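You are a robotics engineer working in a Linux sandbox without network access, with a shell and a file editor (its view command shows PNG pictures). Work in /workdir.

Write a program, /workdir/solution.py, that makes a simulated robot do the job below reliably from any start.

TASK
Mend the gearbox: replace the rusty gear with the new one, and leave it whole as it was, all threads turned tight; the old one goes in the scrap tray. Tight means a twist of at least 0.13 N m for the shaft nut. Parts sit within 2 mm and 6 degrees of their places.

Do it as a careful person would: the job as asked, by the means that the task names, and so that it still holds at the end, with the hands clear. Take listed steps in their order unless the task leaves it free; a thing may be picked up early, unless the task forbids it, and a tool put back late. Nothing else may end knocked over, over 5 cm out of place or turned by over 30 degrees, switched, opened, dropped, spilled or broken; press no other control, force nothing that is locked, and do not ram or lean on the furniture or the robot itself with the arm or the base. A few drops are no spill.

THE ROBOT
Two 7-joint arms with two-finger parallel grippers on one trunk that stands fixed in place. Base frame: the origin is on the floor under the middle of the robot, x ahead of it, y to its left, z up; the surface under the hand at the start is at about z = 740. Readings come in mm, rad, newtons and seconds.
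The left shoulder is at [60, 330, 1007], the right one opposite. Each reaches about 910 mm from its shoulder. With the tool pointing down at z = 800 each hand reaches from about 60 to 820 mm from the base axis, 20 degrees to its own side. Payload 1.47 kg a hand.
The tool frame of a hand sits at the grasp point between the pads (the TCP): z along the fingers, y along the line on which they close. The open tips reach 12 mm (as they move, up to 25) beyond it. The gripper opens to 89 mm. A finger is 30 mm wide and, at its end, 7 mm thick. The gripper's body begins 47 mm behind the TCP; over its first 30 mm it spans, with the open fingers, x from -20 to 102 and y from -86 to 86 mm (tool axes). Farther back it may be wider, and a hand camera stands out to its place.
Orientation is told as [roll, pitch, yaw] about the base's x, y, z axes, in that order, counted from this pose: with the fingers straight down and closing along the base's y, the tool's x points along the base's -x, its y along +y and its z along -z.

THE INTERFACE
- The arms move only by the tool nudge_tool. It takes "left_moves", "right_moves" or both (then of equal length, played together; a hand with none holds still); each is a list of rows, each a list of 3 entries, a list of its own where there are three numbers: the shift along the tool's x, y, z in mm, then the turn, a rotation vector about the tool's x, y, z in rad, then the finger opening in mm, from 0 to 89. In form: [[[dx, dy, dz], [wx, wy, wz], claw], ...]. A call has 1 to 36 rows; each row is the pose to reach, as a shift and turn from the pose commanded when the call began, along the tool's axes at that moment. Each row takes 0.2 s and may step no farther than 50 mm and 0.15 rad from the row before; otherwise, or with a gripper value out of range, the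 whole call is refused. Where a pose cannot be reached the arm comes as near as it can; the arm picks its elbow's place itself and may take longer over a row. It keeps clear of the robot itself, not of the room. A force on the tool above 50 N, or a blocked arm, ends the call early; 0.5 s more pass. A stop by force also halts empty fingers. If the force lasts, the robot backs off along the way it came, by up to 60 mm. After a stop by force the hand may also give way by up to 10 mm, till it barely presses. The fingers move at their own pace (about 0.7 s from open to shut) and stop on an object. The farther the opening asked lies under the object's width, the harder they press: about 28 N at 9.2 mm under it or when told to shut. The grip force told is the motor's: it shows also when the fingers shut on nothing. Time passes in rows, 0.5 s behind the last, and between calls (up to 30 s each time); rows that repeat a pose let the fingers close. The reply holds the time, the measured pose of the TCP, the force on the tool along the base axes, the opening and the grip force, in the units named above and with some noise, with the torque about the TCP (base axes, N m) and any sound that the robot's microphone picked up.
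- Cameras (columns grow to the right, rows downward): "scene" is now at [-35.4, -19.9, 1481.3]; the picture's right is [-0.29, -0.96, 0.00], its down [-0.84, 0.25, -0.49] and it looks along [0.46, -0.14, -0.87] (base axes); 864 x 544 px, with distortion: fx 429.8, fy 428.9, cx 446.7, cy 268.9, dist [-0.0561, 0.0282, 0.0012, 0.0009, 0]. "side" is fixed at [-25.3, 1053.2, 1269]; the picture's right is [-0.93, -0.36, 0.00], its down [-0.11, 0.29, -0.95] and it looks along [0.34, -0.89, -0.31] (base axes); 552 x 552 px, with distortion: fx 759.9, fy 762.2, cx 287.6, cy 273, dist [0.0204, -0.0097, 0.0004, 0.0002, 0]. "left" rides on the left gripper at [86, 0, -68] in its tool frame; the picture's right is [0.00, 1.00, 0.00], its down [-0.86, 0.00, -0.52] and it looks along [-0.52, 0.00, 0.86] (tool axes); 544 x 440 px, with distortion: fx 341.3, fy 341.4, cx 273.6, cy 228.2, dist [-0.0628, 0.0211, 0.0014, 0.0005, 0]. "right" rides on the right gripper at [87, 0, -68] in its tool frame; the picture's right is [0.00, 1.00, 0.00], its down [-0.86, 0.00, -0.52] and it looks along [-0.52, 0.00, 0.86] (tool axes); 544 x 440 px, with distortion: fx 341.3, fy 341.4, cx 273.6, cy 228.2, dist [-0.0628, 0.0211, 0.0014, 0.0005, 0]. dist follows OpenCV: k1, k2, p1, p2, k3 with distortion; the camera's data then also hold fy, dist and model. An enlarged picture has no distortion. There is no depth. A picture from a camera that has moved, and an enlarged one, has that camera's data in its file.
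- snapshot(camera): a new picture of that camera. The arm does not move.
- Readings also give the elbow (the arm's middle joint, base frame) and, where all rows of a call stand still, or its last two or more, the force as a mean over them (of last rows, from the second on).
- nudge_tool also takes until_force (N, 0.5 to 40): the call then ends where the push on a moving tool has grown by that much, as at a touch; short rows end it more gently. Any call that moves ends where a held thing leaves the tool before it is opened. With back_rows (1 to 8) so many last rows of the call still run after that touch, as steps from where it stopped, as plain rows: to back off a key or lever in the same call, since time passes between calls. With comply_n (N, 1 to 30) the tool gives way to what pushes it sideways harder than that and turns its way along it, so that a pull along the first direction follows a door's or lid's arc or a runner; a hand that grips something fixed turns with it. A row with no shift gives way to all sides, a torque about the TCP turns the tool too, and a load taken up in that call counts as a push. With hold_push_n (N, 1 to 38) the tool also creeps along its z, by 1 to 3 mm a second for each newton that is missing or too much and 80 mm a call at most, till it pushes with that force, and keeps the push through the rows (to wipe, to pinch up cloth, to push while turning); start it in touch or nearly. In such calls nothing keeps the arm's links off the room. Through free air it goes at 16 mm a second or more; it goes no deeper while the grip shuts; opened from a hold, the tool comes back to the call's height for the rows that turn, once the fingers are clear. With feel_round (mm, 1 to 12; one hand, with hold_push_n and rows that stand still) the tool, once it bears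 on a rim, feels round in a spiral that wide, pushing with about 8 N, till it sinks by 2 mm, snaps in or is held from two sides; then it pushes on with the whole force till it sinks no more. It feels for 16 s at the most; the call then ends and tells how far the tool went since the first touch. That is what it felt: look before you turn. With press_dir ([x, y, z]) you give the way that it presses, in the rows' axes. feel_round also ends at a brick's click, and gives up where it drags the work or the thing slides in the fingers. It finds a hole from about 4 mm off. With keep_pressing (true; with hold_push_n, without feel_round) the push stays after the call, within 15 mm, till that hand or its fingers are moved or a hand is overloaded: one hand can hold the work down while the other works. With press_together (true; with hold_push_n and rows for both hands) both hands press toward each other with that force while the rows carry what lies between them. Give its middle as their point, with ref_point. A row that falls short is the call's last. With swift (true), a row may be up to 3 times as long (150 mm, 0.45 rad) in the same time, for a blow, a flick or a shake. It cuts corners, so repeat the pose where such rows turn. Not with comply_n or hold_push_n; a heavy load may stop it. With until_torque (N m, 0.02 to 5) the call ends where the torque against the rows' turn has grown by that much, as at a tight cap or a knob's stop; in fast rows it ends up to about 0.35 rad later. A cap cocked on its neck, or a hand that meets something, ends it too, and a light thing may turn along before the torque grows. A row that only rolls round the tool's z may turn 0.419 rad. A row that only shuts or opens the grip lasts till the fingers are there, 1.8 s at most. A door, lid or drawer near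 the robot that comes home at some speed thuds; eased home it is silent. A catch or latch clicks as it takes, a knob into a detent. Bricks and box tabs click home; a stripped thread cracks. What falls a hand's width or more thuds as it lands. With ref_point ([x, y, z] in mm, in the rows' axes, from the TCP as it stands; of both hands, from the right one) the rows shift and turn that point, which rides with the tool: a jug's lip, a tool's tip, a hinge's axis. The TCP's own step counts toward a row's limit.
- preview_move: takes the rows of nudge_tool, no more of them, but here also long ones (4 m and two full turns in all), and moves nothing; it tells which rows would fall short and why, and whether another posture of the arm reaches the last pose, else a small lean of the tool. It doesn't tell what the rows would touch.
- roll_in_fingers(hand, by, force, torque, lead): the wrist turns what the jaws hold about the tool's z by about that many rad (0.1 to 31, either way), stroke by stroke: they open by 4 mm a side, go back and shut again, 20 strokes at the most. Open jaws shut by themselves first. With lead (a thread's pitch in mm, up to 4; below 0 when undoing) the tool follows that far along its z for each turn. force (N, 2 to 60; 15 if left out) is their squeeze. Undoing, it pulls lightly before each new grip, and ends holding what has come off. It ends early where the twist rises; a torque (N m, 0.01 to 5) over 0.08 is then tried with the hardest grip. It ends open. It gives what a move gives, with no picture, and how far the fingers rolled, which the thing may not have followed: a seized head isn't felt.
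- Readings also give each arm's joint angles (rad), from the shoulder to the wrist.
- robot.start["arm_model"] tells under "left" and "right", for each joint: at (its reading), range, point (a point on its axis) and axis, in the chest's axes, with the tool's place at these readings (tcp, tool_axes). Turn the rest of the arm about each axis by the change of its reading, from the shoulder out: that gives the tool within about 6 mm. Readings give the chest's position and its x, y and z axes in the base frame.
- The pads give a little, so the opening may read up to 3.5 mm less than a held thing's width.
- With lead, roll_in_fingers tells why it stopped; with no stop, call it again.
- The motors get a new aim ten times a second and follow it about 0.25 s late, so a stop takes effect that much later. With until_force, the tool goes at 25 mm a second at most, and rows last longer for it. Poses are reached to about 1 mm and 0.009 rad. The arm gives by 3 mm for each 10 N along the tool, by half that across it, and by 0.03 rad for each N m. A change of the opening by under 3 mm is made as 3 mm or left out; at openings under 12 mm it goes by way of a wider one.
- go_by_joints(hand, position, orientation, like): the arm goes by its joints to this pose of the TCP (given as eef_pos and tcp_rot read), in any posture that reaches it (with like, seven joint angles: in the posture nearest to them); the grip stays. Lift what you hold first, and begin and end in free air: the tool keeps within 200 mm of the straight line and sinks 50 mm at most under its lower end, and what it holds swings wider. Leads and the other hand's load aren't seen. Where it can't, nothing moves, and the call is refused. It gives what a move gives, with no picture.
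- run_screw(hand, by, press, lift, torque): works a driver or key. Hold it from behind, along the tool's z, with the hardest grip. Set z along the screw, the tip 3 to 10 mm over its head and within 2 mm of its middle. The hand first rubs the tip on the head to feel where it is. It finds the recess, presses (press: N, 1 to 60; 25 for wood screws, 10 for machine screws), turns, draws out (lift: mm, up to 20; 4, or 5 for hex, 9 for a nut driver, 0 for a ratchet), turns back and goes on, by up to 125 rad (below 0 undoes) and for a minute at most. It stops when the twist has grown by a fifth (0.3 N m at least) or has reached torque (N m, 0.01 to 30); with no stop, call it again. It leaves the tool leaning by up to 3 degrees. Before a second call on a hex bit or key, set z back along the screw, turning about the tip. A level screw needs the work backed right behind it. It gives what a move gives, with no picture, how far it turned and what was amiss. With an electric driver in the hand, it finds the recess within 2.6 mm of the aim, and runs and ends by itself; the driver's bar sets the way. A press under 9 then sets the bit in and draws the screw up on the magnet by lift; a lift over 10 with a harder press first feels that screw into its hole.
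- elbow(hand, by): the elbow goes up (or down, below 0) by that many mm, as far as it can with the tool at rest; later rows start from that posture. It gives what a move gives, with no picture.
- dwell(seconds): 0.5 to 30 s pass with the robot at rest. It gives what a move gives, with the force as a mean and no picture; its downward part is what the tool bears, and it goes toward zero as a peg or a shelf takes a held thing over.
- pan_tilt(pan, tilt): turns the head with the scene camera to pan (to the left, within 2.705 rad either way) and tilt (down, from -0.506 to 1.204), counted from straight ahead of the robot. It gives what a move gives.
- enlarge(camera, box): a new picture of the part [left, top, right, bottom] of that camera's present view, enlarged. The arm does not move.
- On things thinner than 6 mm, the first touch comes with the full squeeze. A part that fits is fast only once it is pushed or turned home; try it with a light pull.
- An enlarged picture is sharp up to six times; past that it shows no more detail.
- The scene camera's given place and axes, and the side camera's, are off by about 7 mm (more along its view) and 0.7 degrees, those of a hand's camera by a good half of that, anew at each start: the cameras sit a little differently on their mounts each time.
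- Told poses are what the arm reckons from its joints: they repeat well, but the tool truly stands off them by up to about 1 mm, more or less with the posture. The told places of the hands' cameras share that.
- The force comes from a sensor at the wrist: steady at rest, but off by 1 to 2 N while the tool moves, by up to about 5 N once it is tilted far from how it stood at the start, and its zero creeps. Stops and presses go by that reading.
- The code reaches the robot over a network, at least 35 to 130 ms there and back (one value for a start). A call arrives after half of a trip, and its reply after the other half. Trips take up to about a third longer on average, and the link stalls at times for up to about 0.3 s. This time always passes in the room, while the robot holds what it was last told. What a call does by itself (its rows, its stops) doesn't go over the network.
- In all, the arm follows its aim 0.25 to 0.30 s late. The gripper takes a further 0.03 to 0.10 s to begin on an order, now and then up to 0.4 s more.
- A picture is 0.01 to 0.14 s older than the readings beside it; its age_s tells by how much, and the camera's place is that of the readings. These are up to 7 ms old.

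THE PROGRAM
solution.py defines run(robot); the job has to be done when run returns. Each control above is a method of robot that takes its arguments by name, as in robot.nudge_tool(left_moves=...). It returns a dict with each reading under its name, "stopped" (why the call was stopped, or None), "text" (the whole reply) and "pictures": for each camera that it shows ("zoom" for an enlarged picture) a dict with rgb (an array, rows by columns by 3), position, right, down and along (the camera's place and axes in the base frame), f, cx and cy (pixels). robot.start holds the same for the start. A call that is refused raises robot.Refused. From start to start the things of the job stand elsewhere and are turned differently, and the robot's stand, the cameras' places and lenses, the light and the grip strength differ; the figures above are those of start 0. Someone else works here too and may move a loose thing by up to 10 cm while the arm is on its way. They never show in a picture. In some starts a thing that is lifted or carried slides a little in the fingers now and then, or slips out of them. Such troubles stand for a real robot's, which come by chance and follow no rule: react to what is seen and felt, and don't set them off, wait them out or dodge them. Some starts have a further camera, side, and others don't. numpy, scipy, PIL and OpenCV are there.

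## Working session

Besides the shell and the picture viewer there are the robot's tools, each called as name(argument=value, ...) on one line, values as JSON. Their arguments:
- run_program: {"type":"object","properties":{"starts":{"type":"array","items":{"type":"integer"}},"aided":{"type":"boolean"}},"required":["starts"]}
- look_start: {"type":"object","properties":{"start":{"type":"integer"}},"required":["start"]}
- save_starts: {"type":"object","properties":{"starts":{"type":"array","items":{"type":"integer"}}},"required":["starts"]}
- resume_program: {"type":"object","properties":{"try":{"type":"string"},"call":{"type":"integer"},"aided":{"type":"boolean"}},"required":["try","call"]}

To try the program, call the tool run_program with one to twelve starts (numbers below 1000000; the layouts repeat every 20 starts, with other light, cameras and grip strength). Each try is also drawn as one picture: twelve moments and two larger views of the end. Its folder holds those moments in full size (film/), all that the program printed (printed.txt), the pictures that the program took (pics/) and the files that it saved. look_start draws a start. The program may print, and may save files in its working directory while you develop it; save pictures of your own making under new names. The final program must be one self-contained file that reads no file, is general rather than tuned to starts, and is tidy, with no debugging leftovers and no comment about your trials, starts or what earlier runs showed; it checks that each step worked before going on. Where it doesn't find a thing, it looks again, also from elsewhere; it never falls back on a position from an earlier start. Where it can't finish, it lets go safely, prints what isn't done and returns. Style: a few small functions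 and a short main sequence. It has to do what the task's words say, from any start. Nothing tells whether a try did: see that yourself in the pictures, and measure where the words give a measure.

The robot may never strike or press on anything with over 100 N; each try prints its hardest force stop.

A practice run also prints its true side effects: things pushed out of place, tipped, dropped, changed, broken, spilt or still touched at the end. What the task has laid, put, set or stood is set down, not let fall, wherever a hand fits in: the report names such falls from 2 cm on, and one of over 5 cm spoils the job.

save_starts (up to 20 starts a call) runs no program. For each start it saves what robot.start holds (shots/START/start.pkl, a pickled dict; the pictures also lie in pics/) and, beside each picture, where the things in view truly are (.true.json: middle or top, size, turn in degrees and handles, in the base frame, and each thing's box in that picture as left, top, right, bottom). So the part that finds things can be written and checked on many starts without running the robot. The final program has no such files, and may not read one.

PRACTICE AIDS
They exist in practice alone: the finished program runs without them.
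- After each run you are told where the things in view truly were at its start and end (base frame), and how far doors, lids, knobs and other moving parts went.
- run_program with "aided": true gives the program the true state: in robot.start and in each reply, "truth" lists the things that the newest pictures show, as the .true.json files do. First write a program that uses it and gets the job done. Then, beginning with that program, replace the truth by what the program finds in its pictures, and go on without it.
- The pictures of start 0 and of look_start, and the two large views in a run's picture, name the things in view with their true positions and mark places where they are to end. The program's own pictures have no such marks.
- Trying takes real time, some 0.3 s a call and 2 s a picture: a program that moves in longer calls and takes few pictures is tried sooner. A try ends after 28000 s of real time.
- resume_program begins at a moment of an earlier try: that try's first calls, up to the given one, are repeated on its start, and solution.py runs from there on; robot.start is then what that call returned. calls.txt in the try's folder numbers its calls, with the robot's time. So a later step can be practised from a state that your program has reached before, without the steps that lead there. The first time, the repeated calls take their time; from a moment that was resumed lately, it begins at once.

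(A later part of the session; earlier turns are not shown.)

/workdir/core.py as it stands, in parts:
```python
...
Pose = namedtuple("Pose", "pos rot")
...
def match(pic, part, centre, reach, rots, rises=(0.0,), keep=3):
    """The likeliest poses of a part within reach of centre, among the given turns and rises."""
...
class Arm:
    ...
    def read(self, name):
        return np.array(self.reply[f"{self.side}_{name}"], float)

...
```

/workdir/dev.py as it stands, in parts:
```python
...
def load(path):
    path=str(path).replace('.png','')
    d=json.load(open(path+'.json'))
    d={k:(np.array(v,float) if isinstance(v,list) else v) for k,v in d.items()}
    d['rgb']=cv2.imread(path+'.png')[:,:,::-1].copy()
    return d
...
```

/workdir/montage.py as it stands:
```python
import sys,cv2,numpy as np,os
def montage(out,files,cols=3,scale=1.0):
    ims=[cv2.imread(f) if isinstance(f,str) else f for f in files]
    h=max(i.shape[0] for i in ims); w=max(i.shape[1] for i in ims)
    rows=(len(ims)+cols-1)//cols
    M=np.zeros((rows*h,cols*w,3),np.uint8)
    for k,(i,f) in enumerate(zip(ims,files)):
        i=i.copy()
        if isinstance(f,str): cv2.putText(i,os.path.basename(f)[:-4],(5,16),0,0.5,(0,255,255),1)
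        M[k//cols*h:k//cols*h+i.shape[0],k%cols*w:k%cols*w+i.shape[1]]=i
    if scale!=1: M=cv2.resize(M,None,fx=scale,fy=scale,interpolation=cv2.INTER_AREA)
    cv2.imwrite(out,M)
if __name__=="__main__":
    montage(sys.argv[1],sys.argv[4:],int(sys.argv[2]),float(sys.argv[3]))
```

View /workdir/runs/012_start14/film.png

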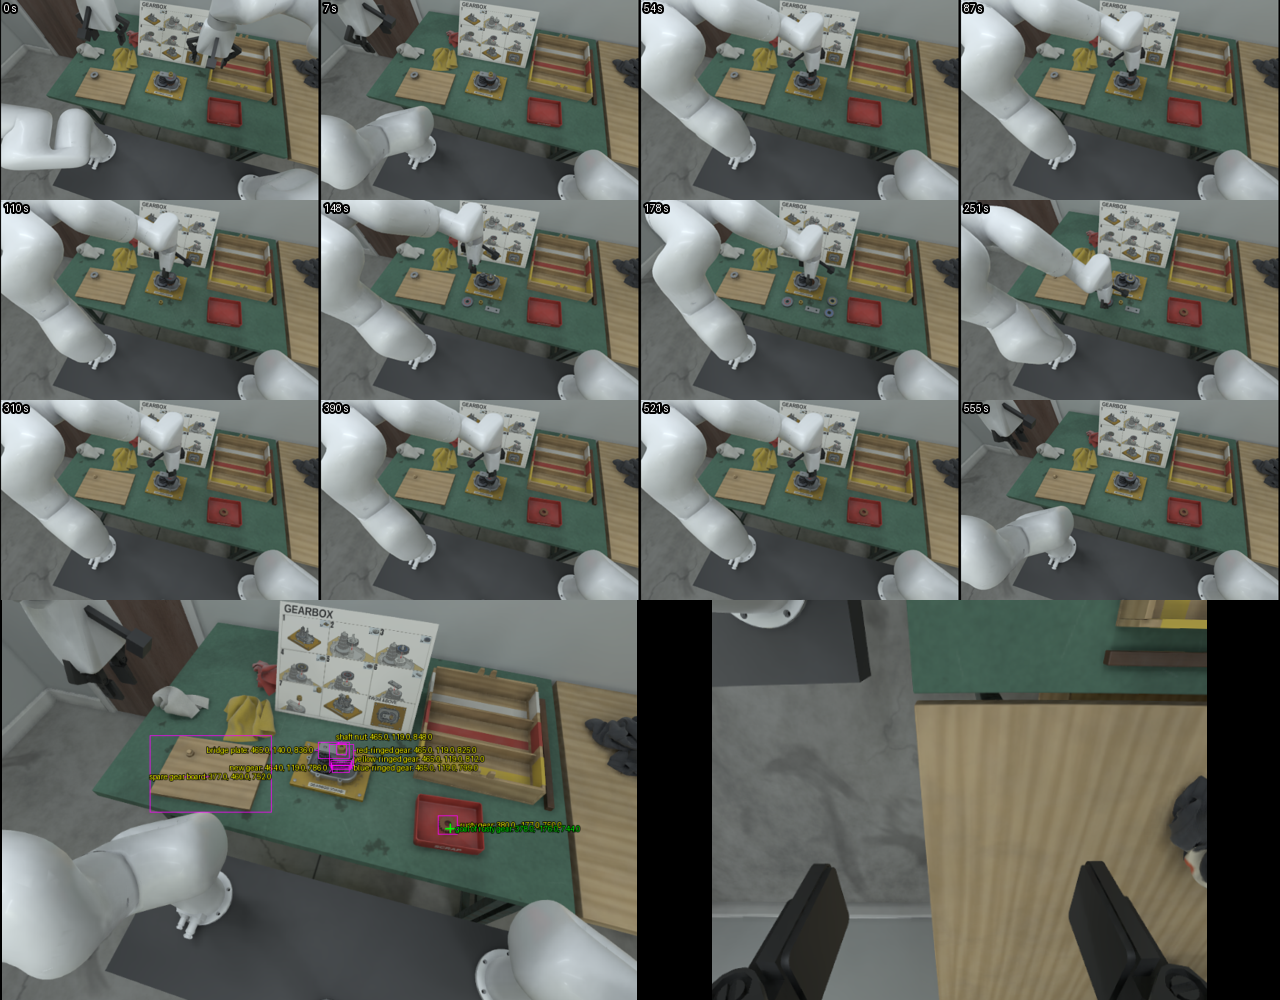

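```bash
cd /workdir && ./lg 012_start0 | awk '/STEP fit the new/,/STEP fit the yellow/' | cut -c1-175; ./lg 012_start0 | awk '/STEP tighten/,/MISHAP/' | head -34| cut -c1-175
```

```text
STEP fit the new gear
  #104 nudge r 20  t192.6 p[366.3,217.5,854.7] r[0.002,0.0,-1.574] F[0.9,0.1,0.2] T[0.0,0.13,0.0] o55.2 j7 -0.147 
  #105 enlarge right
look new gear [369.499 277.059 773.09 ] -90.0 0.8 1.0 -0.07
  #106 nudge r 3  t194.3 p[370.9,276.9,805.9] r[0.0,0.0,-1.574] F[0.5,0.1,0.2] T[0.0,0.08,0.01] o55.2 j7 -0.171 
  #107 nudge r 4 {'force': 6.0} t195.8 p[370.6,277.3,790.6] r[0.002,0.0,-1.576] F[0.6,-0.2,0.5] T[0.04,0.09,0.01] o55.2 j7 -0.166 
  #108 nudge r 1  t197.1 p[370.7,277.0,791.5] r[0.0,0.0,-1.574] F[0.3,0.0,0.9] T[0.03,0.14,0.0] o42.9 j7 -0.168 
      TRUE new gear [371.0, 278.0, 767.0] -90.0 0
  #109 nudge r 14  t200.6 p[415.2,-132.7,896.3] r[0.002,0.006,-1.574] F[0.4,0.1,-0.5] T[0.0,0.07,0.0] o42.9 j7 -0.73 
      TRUE new gear [415.0, -132.0, 871.0] -90.0 0
  #110 enlarge right
hold new gear [ 416.311 -132.205  878.07 ] [2.275 0.326 0.182] [-0.4 -0.2 -0.2] 0.68
   in hand [ -0.389   1.073 -18.235] [ 0.004 -0.008  0.   ] -5.185916226078532e-05
  #111 nudge r 3  t202.2 p[416.2,-132.6,868.6] r[0.002,0.006,-1.576] F[0.8,-0.2,-0.5] T[0.02,0.12,0.0] o42.9 j7 -0.757 
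      TRUE new gear [416.0, -132.0, 843.0] -90.0 0
  #112 nudge r 15 {'force': 10.0} t206.2 p[415.3,-131.9,811.5] r[0.0,0.006,-1.576] F[-1.3,0.1,1.1] T[0.03,0.16,0.0] o42.9 j7 -0.745 row 15  force
      TRUE new gear [415.0, -131.0, 787.0] -90.0 0
gap [-0.199  0.2    0.314]
  #113 nudge r 2  t207.5 p[415.8,-132.5,835.5] r[0.002,0.006,-1.574] F[0.6,0.0,0.3] T[0.01,0.11,0.01] o55.2 j7 -0.827 
  #114 nudge r 5  t209.2 p[415.5,-206.7,895.1] r[0.004,0.002,-1.567] F[0.7,0.1,0.6] T[-0.01,0.1,0.0] o55.2 j7 -0.801 
  #115 enlarge right
look new gear [ 416.12  -131.581  792.51 ] -90.1 0.5 0.89 -0.08
seated new gear [-0.13  0.62 -0.44] 0.5 -0.0
STEP fit the blue-ringed gear
  #116 nudge r 6  t211.4 p[240.0,-169.6,834.6] r[0.005,0.0,-1.569] F[0.8,-0.2,0.4] T[0.02,0.14,0.0] o62.1 j7 -0.367 
  #117 enlarge right
look blue-ringed gear [ 239.583 -119.868  753.13 ] -89.6 0.1 0.99 -0.1
  #118 nudge r 4  t213.1 p[239.9,-120.2,778.7] r[0.002,-0.004,-1.56] F[0.9,-0.4,0.3] T[0.06,0.13,0.0] o59.1 j7 -0.332 
  #119 nudge r 4 {'force': 6.0} t214.7 p[240.2,-121.0,763.7] r[0.004,0.0,-1.56] F[0.8,-0.3,0.3] T[0.04,0.12,0.0] o59.1 j7 -0.365 
  #120 nudge r 1  t215.8 p[240.1,-121.1,763.7] r[0.002,0.0,-1.56] F[0.5,-0.2,0.3] T[0.02,0.15,0.01] o48.0 j7 -0.367 
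  #121 nudge r 9  t218.2 p[416.9,-132.4,895.0] r[0.0,-0.005,-1.567] F[0.9,-0.3,-1.1] T[0.04,0.11,-0.01] o48.0 j7 -0.794 
      TRUE blue-ringed gear [417.0, -131.0, 878.0] -90.0 1
  #122 enlarge right
hold blue-ringed gear [ 417.408 -131.231  884.603] [ 1.037 -0.014  0.178] [ 0.1 -0.7  0. ] 0.84
   in hand [ -1.219   0.513 -10.391] [ 0.01   0.002 -0.   ] -0.0025566562116885426
  #123 nudge r 4  t220.0 p[416.9,-133.0,859.3] r[0.0,-0.005,-1.569] F[0.7,-0.5,-0.8] T[0.06,0.11,0.0] o48.0 j7 -0.866 
      TRUE blue-ringed gear [417.0, -131.0, 842.0] -90.0 0
  #124 nudge r 12 {'force': 10.0} t221.5 p[415.4,-132.9,853.0] r[0.0,-0.005,-1.568] F[-0.5,1.0,-1.5] T[0.09,0.15,-0.01] o48.0 j7 -0.89 row 4  force
      TRUE blue-ringed gear [415.0, -131.0, 836.0] -90.0 0
gap [-0.101  0.029 36.658]
  #125 nudge r 2 {'hold_push_n': 8, 'feel_round': 4} t234.9 p[414.3,-132.2,815.0] r[0.011,-0.007,-1.569] F[0.7,0.4,0.3] T[0.01,0.1,0.01] o48.0 j7 -0.826 row 2 (right hand): it
      TRUE blue-ringed gear [415.0, -131.0, 800.0] -90.0 0
gap [-1.201  0.729 -1.342]
  #126 nudge r 2  t236.9 p[414.1,-131.5,839.7] r[0.012,-0.007,-1.567] F[0.8,0.1,0.3] T[0.0,0.12,0.0] o60.3 j7 -1.133 
  #127 nudge r 5  t238.6 p[415.3,-206.5,895.5] r[0.002,0.002,-1.574] F[0.7,0.2,0.3] T[-0.02,0.11,0.0] o60.3 j7 -1.538 
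  #128 enlarge right
look blue-ringed gear [ 415.287 -131.789  806.295] -89.6 1.7 0.93 -0.09
seated blue-ringed gear [ 0.079 -0.212  0.344] 1.7 0.5
STEP fit the yellow-ringed gear
STEP tighten the nut
  #165 nudge r 4  t291.6 p[303.8,-162.1,879.5] r[0.0,0.0,-1.564] F[0.8,-0.1,0.4] T[0.02,0.13,0.01] o32.7 j7 -1.517 
  #166 enlarge right
look shaft nut [ 304.294 -112.715  756.76 ] -90.3 0.8 1.0 -0.3
  #167 nudge r 5  t293.6 p[304.9,-113.4,787.0] r[-0.003,0.0,-1.572] F[0.6,0.2,0.1] T[-0.01,0.1,0.0] o30.0 j7 -1.419 
  #168 nudge r 5 {'force': 6.0} t295.3 p[304.7,-114.0,770.1] r[-0.002,0.002,-1.572] F[0.6,-0.1,0.5] T[0.02,0.09,0.0] o30.0 j7 -1.422 
  #169 nudge r 1  t296.5 p[304.6,-114.1,770.2] r[-0.002,0.002,-1.572] F[0.5,-0.1,0.5] T[0.0,0.1,-0.01] o18.9 j7 -1.422 
      TRUE shaft nut [305.0, -112.0, 748.0] 60.0 0
  #170 nudge r 14  t300.0 p[416.6,-132.2,895.1] r[-0.004,-0.005,-0.009] F[0.3,-0.2,-0.1] T[0.03,0.04,-0.01] o18.9 j7 -2.751 
      TRUE shaft nut [415.0, -133.0, 872.0] 150.0 0
  #171 enlarge right
hold shaft nut [ 413.87  -133.454  880.713] [-1.436 -0.931 -0.939] [0.3 0.4 0.1] 1.0
   in hand [ -2.791  -1.221 -14.378] [ 0.008  0.005 -0.   ] -0.002504669989253713
  #172 nudge r 2  t301.3 p[418.8,-132.5,886.4] r[0.0,0.003,-0.011] F[0.6,-0.1,0.1] T[0.02,0.09,0.0] o18.9 j7 -2.733 
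      TRUE shaft nut [417.0, -133.0, 864.0] 149.0 0
  #173 nudge r 3 {'force': 6.0} t302.5 p[419.3,-132.6,882.9] r[0.0,0.002,-0.011] F[0.7,0.0,0.3] T[0.01,0.09,0.0] o18.9 j7 -2.724 row 3  force
      TRUE shaft nut [417.0, -133.0, 860.0] 149.0 0
gap [ 1.01  -0.855  4.571]
  #174 nudge r 2 {'hold_push_n': 8, 'feel_round': 4} t313.5 p[417.0,-130.7,878.4] r[0.002,0.005,-0.012] F[1.4,0.0,0.8] T[0.01,0.08,-0.01] o18.9 j7 -2.712 row 2 (right hand): i
      TRUE shaft nut [415.0, -131.0, 856.0] 149.0 0
gap [-1.29   1.045  0.071]
  #175 nudge r 4  t315.9 p[415.4,-130.7,877.2] r[0.002,0.002,-0.011] F[-0.2,2.4,0.4] T[0.02,0.07,0.01] o18.9 j7 -2.714 
  #176 nudge r 13 {'torque': 0.1} t319.2 p[415.2,-130.5,876.0] r[0.005,-0.009,1.03] F[-1.9,2.6,0.5] T[0.16,0.0,0.01] o18.9 j7 2.018 
      TRUE shaft nut [415.0, -131.0, 855.0] -151.0 0
  #177 nudge r 16  t324.1 p[415.7,-130.8,876.3] r[0.004,0.002,-0.016] F[1.2,2.3,0.3] T[0.06,0.08,0.02] o18.9 j7 -2.705 
  #178 nudge r 13 {'torque': 0.1} t327.4 p[415.4,-130.1,875.3] r[0.005,-0.004,1.028] F[-1.6,2.4,1.2] T[0.2,0.04,0.02] o19.2 j7 2.035 
      TRUE shaft nut [415.0, -131.0, 854.0] -91.0 0
  #179 nudge r 16  t332.3 p[415.8,-130.6,875.6] r[0.002,0.0,-0.014] F[0.5,2.5,0.1] T[0.06,0.07,0.02] o18.9 j7 -2.693 
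  #180 nudge r 13 {'torque': 0.1} t335.6 p[415.4,-130.2,874.2] r[0.007,-0.004,1.028] F[-2.4,2.6,3.5] T[0.14,0.05,0.01] o18.9 j7 2.053 
      TRUE shaft nut [415.0, -131.0, 853.0] -31.0 0
  #181 nudge r 16  t340.7 p[415.7,-130.7,873.9] r[0.004,0.002,-0.016] F[0.2,2.5,0.3] T[0.06,0.07,0.01] o18.9 j7 -2.702 
  #182 nudge r 13 {'torque': 0.1} t344.0 p[415.4,-130.2,873.0] r[0.007,-0.005,1.026] F[-1.7,2.9,0.7] T[0.15,0.02,0.02] o18.9 j7 2.08 
      TRUE shaft nut [415.0, -131.0, 852.0] 29.0 0
  #183 nudge r 16  t348.7 p[415.9,-130.7,873.5] r[0.006,0.0,-0.016] F[0.7,2.8,0.4] T[0.03,0.09,0.02] o18.9 j7 -2.7 
```

```bash
cd /workdir && cat > t7.py <<'E'
import re,sys,glob,dev,numpy as np
from core import *
np.set_printoptions(precision=2, suppress=True)
run=sys.argv[1]
last={}
for l in open(f'runs/{run}/log.txt'):
    m=re.match(r'  #(\d+) (nudge|go_by) (\w) .*? p(\[.*?\]) r(\[.*?\])',l)
    if m: last[m[3]]=Pose(np.array(eval(m[4])),Rotation.from_euler('xyz',eval(m[5])).as_matrix())
    m=re.match(r'  #(\d+) enlarge (left|right)',l)
    if m and int(m[1])<230:
        p=dev.load(f'runs/{run}/pics/{int(m[1]):03d}_zoom'); h=last[m[2][0]]
        print(m[1],m[2][0],h.rot.T@(p['position']-h.pos),p.get('age_s'),end=' | ')
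E
python3 t7.py 012_start0
```

```text
Traceback (most recent call last):
  File "/workdir/t7.py", line 11, in <module>
    p=dev.load(f'runs/{run}/pics/{int(m[1]):03d}_zoom'); h=last[m[2][0]]
  File "/workdir/dev.py", line 12, in load
    d=json.load(open(path+'.json'))
                ~~~~^^^^^^^^^^^^^^
FileNotFoundError: [Errno 2] No such file or directory: 'runs/012_start0/pics/010_zoom.json'
```

```bash
cd /workdir && ls runs/012_start0/pics | grep png | tr '\n' ' ' | cut -c1-900; echo; head -14 runs/012_start0/calls.txt | cut -c1-120;  ./lg 012_start0 | head -32 | cut -c1-150
```

```text
000_left.png 000_right.png 000_scene.png 000_side.png 006_scene.png 007_scene.png 008_scene.png 009_zoom.png 011_zoom.png 014_zoom.png 016_zoom.png 018_zoom.png 021_zoom.png 027_zoom.png 029_zoom.png 058_scene.png 064_zoom.png 070_scene.png 076_zoom.png 082_scene.png 088_zoom.png 093_scene.png 099_zoom.png 104_scene.png 110_zoom.png 117_right.png 122_zoom.png 125_right.png 127_zoom.png 133_zoom.png 138_zoom.png 141_zoom.png 146_zoom.png 153_zoom.png 155_zoom.png 161_zoom.png 166_zoom.png 168_zoom.png 174_zoom.png 179_zoom.png 181_zoom.png 187_zoom.png 192_zoom.png 195_zoom.png 200_zoom.png 234_zoom.png 237_zoom.png 259_scene.png 266_zoom.png 271_zoom.png 303_zoom.png 305_zoom.png 328_scene.png 335_zoom.png 340_zoom.png 370_zoom.png 372_zoom.png 394_scene.png 401_zoom.png 406_zoom.png 438_zoom.png 440_zoom.png 461_scene.png 468_zoom.png 473_zoom.png 501_zoom.png 503_zoom.png 525_scene.png

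1 0.9 s nudge_tool
2 3.1 s go_by_joints
3 4.1 s nudge_tool
4 7.0 s go_by_joints
5 7.1 s snapshot
6 7.4 s snapshot
7 7.6 s snapshot
8 8.0 s enlarge
9 11.2 s nudge_tool
10 11.4 s enlarge
11 12.6 s nudge_tool
12 12.8 s enlarge
13 13.9 s nudge_tool
14 14.1 s enlarge
STEP find the things
  #1 nudge l 1  t0.9 p[380.8,89.5,1107.0] r[0.001,0.0,0.0] F[0.0,-0.1,0.0] T[0.02,0.0,0.0] o88.8 j7 -2.492 
      TRUE shaft nut [415.0, -131.0, 848.0] -90.0 0
      TRUE bridge plate [415.0, -110.0, 836.0] -90.0 0
      TRUE red-ringed gear [415.0, -131.0, 825.0] -90.0 0
      TRUE yellow-ringed gear [415.0, -131.0, 812.0] -90.0 0
      TRUE blue-ringed gear [415.0, -131.0, 799.0] -90.0 0
      TRUE rusty gear [415.0, -131.0, 786.0] -90.0 0
      TRUE new gear [369.0, 278.0, 766.0] -90.0 0
      TRUE scrap tray [299.0, -418.0, 757.0] -89.0 0
      TRUE spare gear board [329.0, 198.0, 752.0] -90.0 0
  #2 go_by l 0  t3.1 p[299.7,480.0,1120.1] r[0.0,0.0,1.576] F[-0.5,-0.2,-0.2] T[0.03,-0.06,0.0] o88.8 j7 -2.115 
  #3 nudge r 1  t4.1 p[366.7,-282.3,1085.6] r[0.0,0.0,0.002] F[0.0,0.1,0.0] T[0.0,0.0,0.0] o88.8 j7 -2.433 
  #4 go_by r 0  t7.0 p[300.1,-479.7,1119.8] r[0.002,-0.002,-1.571] F[0.3,0.2,-0.1] T[-0.03,0.04,0.0] o88.8 j7 -2.121 
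  #5 snapshot scene
  #6 snapshot scene
  #7 snapshot scene
spotted [365.  267.5 773. ] [ 292. -424.  775.] 0.7333333333333334 [ 420. -125.  750.]
STEP measure the gearbox
  #8 enlarge scene
  #9 nudge r 12  t11.2 p[418.9,-144.4,996.7] r[-0.002,0.0,-1.571] F[0.0,0.5,-0.1] T[-0.04,0.02,0.0] o50.1 j7 -1.312 
  #10 enlarge right
  #11 nudge r 2  t12.6 p[415.7,-186.2,936.3] r[-0.002,0.005,-1.571] F[0.3,0.4,0.2] T[-0.05,0.06,-0.01] o50.1 j7 -1.408 
  #12 enlarge right
  #13 nudge r 2  t13.9 p[414.8,-136.4,900.9] r[-0.003,0.003,-1.571] F[0.3,0.0,-0.1] T[0.01,0.04,0.0] o50.1 j7 -1.227 
  #14 enlarge right
  #15 nudge r 8  t16.4 p[414.9,-136.3,900.6] r[-0.002,-0.002,1.567] F[0.0,-0.1,0.0] T[0.02,0.01,0.01] o50.1 j7 1.539 
  #16 enlarge right
  #17 nudge r 2  t17.8 p[415.0,-86.7,936.3] r[0.0,0.0,1.571] F[0.2,0.0,0.0] T[0.01,0.02,0.0] o50.1 j7 1.656 
  #18 enlarge right
  #19 nudge r 2  t19.7 p[414.8,-131.5,897.4] r[0.002,-0.002,1.571] F[0.3,0.1,0.3] T[-0.01,0.05,0.01] o0.0 j7 1.553 
  #20 nudge r 7 {'force': 3.0} t21.7 p[415.5,-131.1,880.2] r[0.004,-0.001,1.571] F[0.4,0.1,0.2] T[0.01,0.05,0.0] o0.0 j7 1.541 row 7  force
```

```bash
cd /workdir && cat > t7.py <<'E'
import re,sys,glob,dev,numpy as np
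from core import *
np.set_printoptions(precision=2, suppress=True)
def zooms(run):
    files=iter(sorted(glob.glob(f'runs/{run}/pics/*_zoom.png'))); last={}; out=[]
    lines=open(f'runs/{run}/log.txt').read().split('\n')
    for i,l in enumerate(lines):
        m=re.match(r'  #(\d+) (nudge|go_by) (\w) .*? p(\[.*?\]) r(\[.*?\])',l)
        if m: last[m[3]]=Pose(np.array(eval(m[4])),Rotation.from_euler('xyz',eval(m[5])).as_matrix())
        m=re.match(r'  #(\d+) enlarge (left|right|scene)',l)
        if m: out.append((int(m[1]),m[2],next(files),last.get(m[2][0]),lines[i+1]))
    return out
if __name__=='__main__':
  for n,c,f,h,l in zooms(sys.argv[1]):
    if c!='scene' and n<200:
        p=dev.load(f); print(n,f[-12:-9],l[:9],h.rot.T@(p['position']-h.pos),(h.rot.T@p['along']*1000).round(),p.get('age_s'))
E
python3 t7.py 012_start0
```

```text
10 011   #11 nud [-85.4    0.95  68.3 ] [ 514.   -1. -858.] 0.086
12 014   #13 nud [-85.24  -0.05  66.97] [ 518.   -1. -856.] 0.08
14 016   #15 nud [-85.6    0.58  68.05] [ 516.    1. -856.] 0.084
16 018   #17 nud [-87.36  -0.87  67.77] [ 517.    3. -856.] 0.072
18 021   #19 nud [-87.4   -0.58  67.8 ] [ 519.    1. -855.] 0.083
23 027 plate [ 4 [-87.63  -0.69  67.85] [ 516.    1. -856.] 0.079
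25 029 look shaf [-87.51  -0.64  67.18] [ 518.    1. -856.] 0.089
50 064 look brid [-85.9    0.73  67.8 ] [ 517.    1. -856.] 0.086
60 076 look red- [-85.54   0.45  67.63] [ 518.    0. -856.] 0.069
70 088 look yell [-85.5    0.59  67.6 ] [ 516.    1. -856.] 0.066
80 099 look blue [-85.5    0.48  67.6 ] [ 517.    0. -856.] 0.094
90 110 look rust [-85.64   0.82  67.73] [ 517.   -0. -856.] 0.076
101 122 look rust [-87.3    1.09  67.74] [ 517.   -0. -856.] 0.093
105 127 look new  [-85.4    0.76  68.1 ] [ 517.   -1. -856.] 0.07
110 133 hold new  [-85.21   1.36  67.69] [ 519.   -1. -855.] 0.077
115 138 look new  [-85.63   0.9   67.73] [ 518.   -1. -856.] 0.081
117 141 look blue [-85.4    0.59  67.6 ] [ 517.   -1. -856.] 0.078
122 146 hold blue [-85.66   0.73  68.03] [ 518.    0. -855.] 0.09
128 153 look blue [-85.44   0.56  67.43] [ 518.   -1. -855.] 0.077
130 155 look yell [-85.43   1.03  68.18] [ 517.   -1. -856.] 0.065
135 161 hold yell [-85.5    0.26  67.8 ] [ 518.    1. -856.] 0.08
140 166 look yell [-85.74   0.93  67.73] [ 519.   -1. -855.] 0.089
142 168 look red- [-85.74   0.53  67.63] [ 518.   -2. -855.] 0.089
147 174 hold red- [-85.58   0.62  67.46] [ 518.    1. -855.] 0.074
152 179 look red- [-85.77   0.56  67.46] [ 521.   -0. -854.] 0.085
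154 181 look brid [-85.57   0.66  68.17] [ 517.    0. -856.] 0.088
159 187 hold brid [-85.7    0.71  67.7 ] [ 518.    1. -856.] 0.078
164 192 look brid [-85.64   0.78  67.43] [ 518.    0. -855.] 0.071
166 195 look shaf [-85.4    0.98  68.1 ] [ 517.   -1. -856.] 0.074
171 200 hold shaf [-86.46  -1.05  67.63] [ 518.    0. -855.] 0.093
```

```bash
cd /workdir && ./lg 012_start14 | grep -E "^(calib|head|twists|gap|   in hand|seated|MISHAP)" | cut -c1-130;  ./lg 012_start14 | grep -B12 -A12 "MISHAP the red" | cut -c1-170; python3 montage.py mine/m1.png 3 0.8 runs/012_start0/pics/{234,029,168,127,110,122}_zoom.png
```

```text
calibrated left [-1.089  1.633 -3.388 -0.001 -0.001 -0.004] [465.537 119.272 856.528] [0.98, 0.99, 0.99, 1.0] [array([463.992, 119
head [-3.675 -5.999  0.005] 0.7323232323232324
MISHAP the red-ringed gear has left the fingers
   in hand [ -0.734  -0.243 -15.702] [-0.002  0.002  0.   ] 3.1389636619312684
gap [-0.432 -0.506 -0.43 ]
seated new gear [-0.161 -0.219 -0.204] 1.8 0.4
   in hand [  0.472   0.018 -11.631] [-0.004 -0.001 -0.   ] 3.1373320349838547
gap [-0.34  -0.    -0.159]
seated blue-ringed gear [ 0.01  -0.227  0.777] 2.7 0.2
   in hand [  1.018  -0.102 -11.006] [-0.002 -0.     0.   ] 3.1339372832427546
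gap [-0.248  0.146 -0.134]
seated yellow-ringed gear [-0.067  0.119  0.302] 1.6 0.6
   in hand [ 0.709 -0.115 -9.396] [ 0.004 -0.004  0.   ] 3.111561341396332
gap [-0.26  -0.264 -0.124]
seated red-ringed gear [-0.024 -0.129  0.252] 0.8 0.1
   in hand [  0.85    0.268 -19.38 ] [0.015 0.001 0.   ] -3.1408853569418835
gap [-0.464 -0.422  0.091]
seated bridge plate [ 0.413 -0.429  1.327] 2.0 0.2
   in hand [  2.141  -0.476 -15.445] [-0.001 -0.02   0.   ] 7.953851812071579e-05
gap [ 0.415 -1.077 -1.373]
twists [0.   0.05 0.05 0.08 0.08 0.07 0.09 0.13 0.18 0.25]
seated shaft nut [-0.15   0.005  2.078] 0.8 -18.1
MISHAP the nut came tight above its seat
   in hand [ -1.294  -0.507 -18.301] [ 0.004  0.009 -0.   ] -0.0002768696756776669
gap [ 0.667 -1.582  5.571]
gap [-1.433  2.018  0.371]
twists [0.   0.13 0.14 0.12 0.12 0.17 0.28]
seated shaft nut [-0.264  0.035  1.385] 0.5 -21.2
      TRUE bridge plate [327.0, 73.0, 755.0] -90.0 0
  #57 nudge l 5 {'force': 3.0} t116.9 p[329.3,71.8,767.5] r[0.0,-0.007,1.569] F[0.6,-0.2,0.1] T[0.04,0.08,0.0] o26.0 j7 -0.771 row 5  force
      TRUE bridge plate [329.0, 73.0, 745.0] -90.0 0
  #58 nudge l 2  t118.1 p[328.4,72.2,792.3] r[-0.002,-0.007,1.569] F[0.6,0.1,0.4] T[0.0,0.08,-0.02] o38.0 j7 -0.789 
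STEP lay the red-ringed gear aside
  #59 nudge l 9  t120.5 p[463.9,194.9,912.7] r[-0.004,-0.002,1.576] F[0.7,0.2,1.2] T[-0.03,0.08,0.0] o72.0 j7 -1.232 
  #60 enlarge left
look red-ringed gear [465.94  119.313 832.888] -89.5 1.0 0.81 -0.06
  #61 nudge l 4  t122.1 p[464.7,119.6,857.3] r[-0.004,-0.003,1.576] F[0.5,-0.2,0.5] T[0.03,0.08,0.01] o69.2 j7 -1.082 
  #62 nudge l 4 {'force': 6.0} t123.5 p[465.2,119.7,842.5] r[-0.004,-0.002,1.576] F[0.6,-0.3,1.0] T[0.04,0.08,0.02] o69.2 j7 -1.082 
  #63 nudge l 1  t124.5 p[465.3,119.8,842.7] r[-0.006,-0.002,1.576] F[0.8,0.0,1.1] T[0.02,0.03,0.02] o58.0 j7 -1.082 
  #64 nudge l 6  t126.1 p[464.6,119.6,895.7] r[-0.006,-0.002,1.576] F[0.3,-0.2,0.4] T[0.03,0.04,0.01] o46.0 j7 -1.082 row 6  held thing left the tool
MISHAP the red-ringed gear has left the fingers
  #65 nudge l 2  t127.3 p[464.0,119.3,920.7] r[-0.006,-0.002,1.576] F[0.3,0.3,0.0] T[-0.04,0.04,-0.01] o58.0 j7 -1.08 
  #66 nudge l 1  t128.1 p[465.0,119.4,920.6] r[-0.004,-0.002,1.576] F[0.6,0.0,0.4] T[0.01,0.08,0.0] o58.0 j7 -1.082 
  #67 nudge l 3  t129.2 p[465.4,194.6,895.9] r[0.002,0.002,1.576] F[1.2,-0.1,0.7] T[0.01,0.16,0.01] o72.0 j7 -1.243 
  #68 enlarge left
look red-ringed gear [463.666 125.707 748.719] -83.0 13.1 0.2 -0.07
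  #69 nudge l 5  t131.0 p[465.6,78.8,980.6] r[0.002,0.0,1.576] F[0.9,0.3,0.4] T[-0.03,0.13,0.02] o88.8 j7 -1.012 
  #70 snapshot left
guess red-ringed gear [460.187 153.394 768.636] 8.6 0.28
  #71 nudge l 2  t132.2 p[465.6,139.9,971.4] r[0.0,0.003,1.575] F[0.6,-0.1,0.1] T[0.02,0.11,0.0] o88.8 j7 -1.131 
  #72 enlarge left
guess red-ringed gear [465.442 119.186 833.05 ] 0.7 0.95
  #73 nudge l 3  t134.2 p[465.1,194.3,912.8] r[0.002,0.002,1.576] F[1.0,-0.2,0.6] T[0.04,0.15,0.01] o72.0 j7 -1.239 
```

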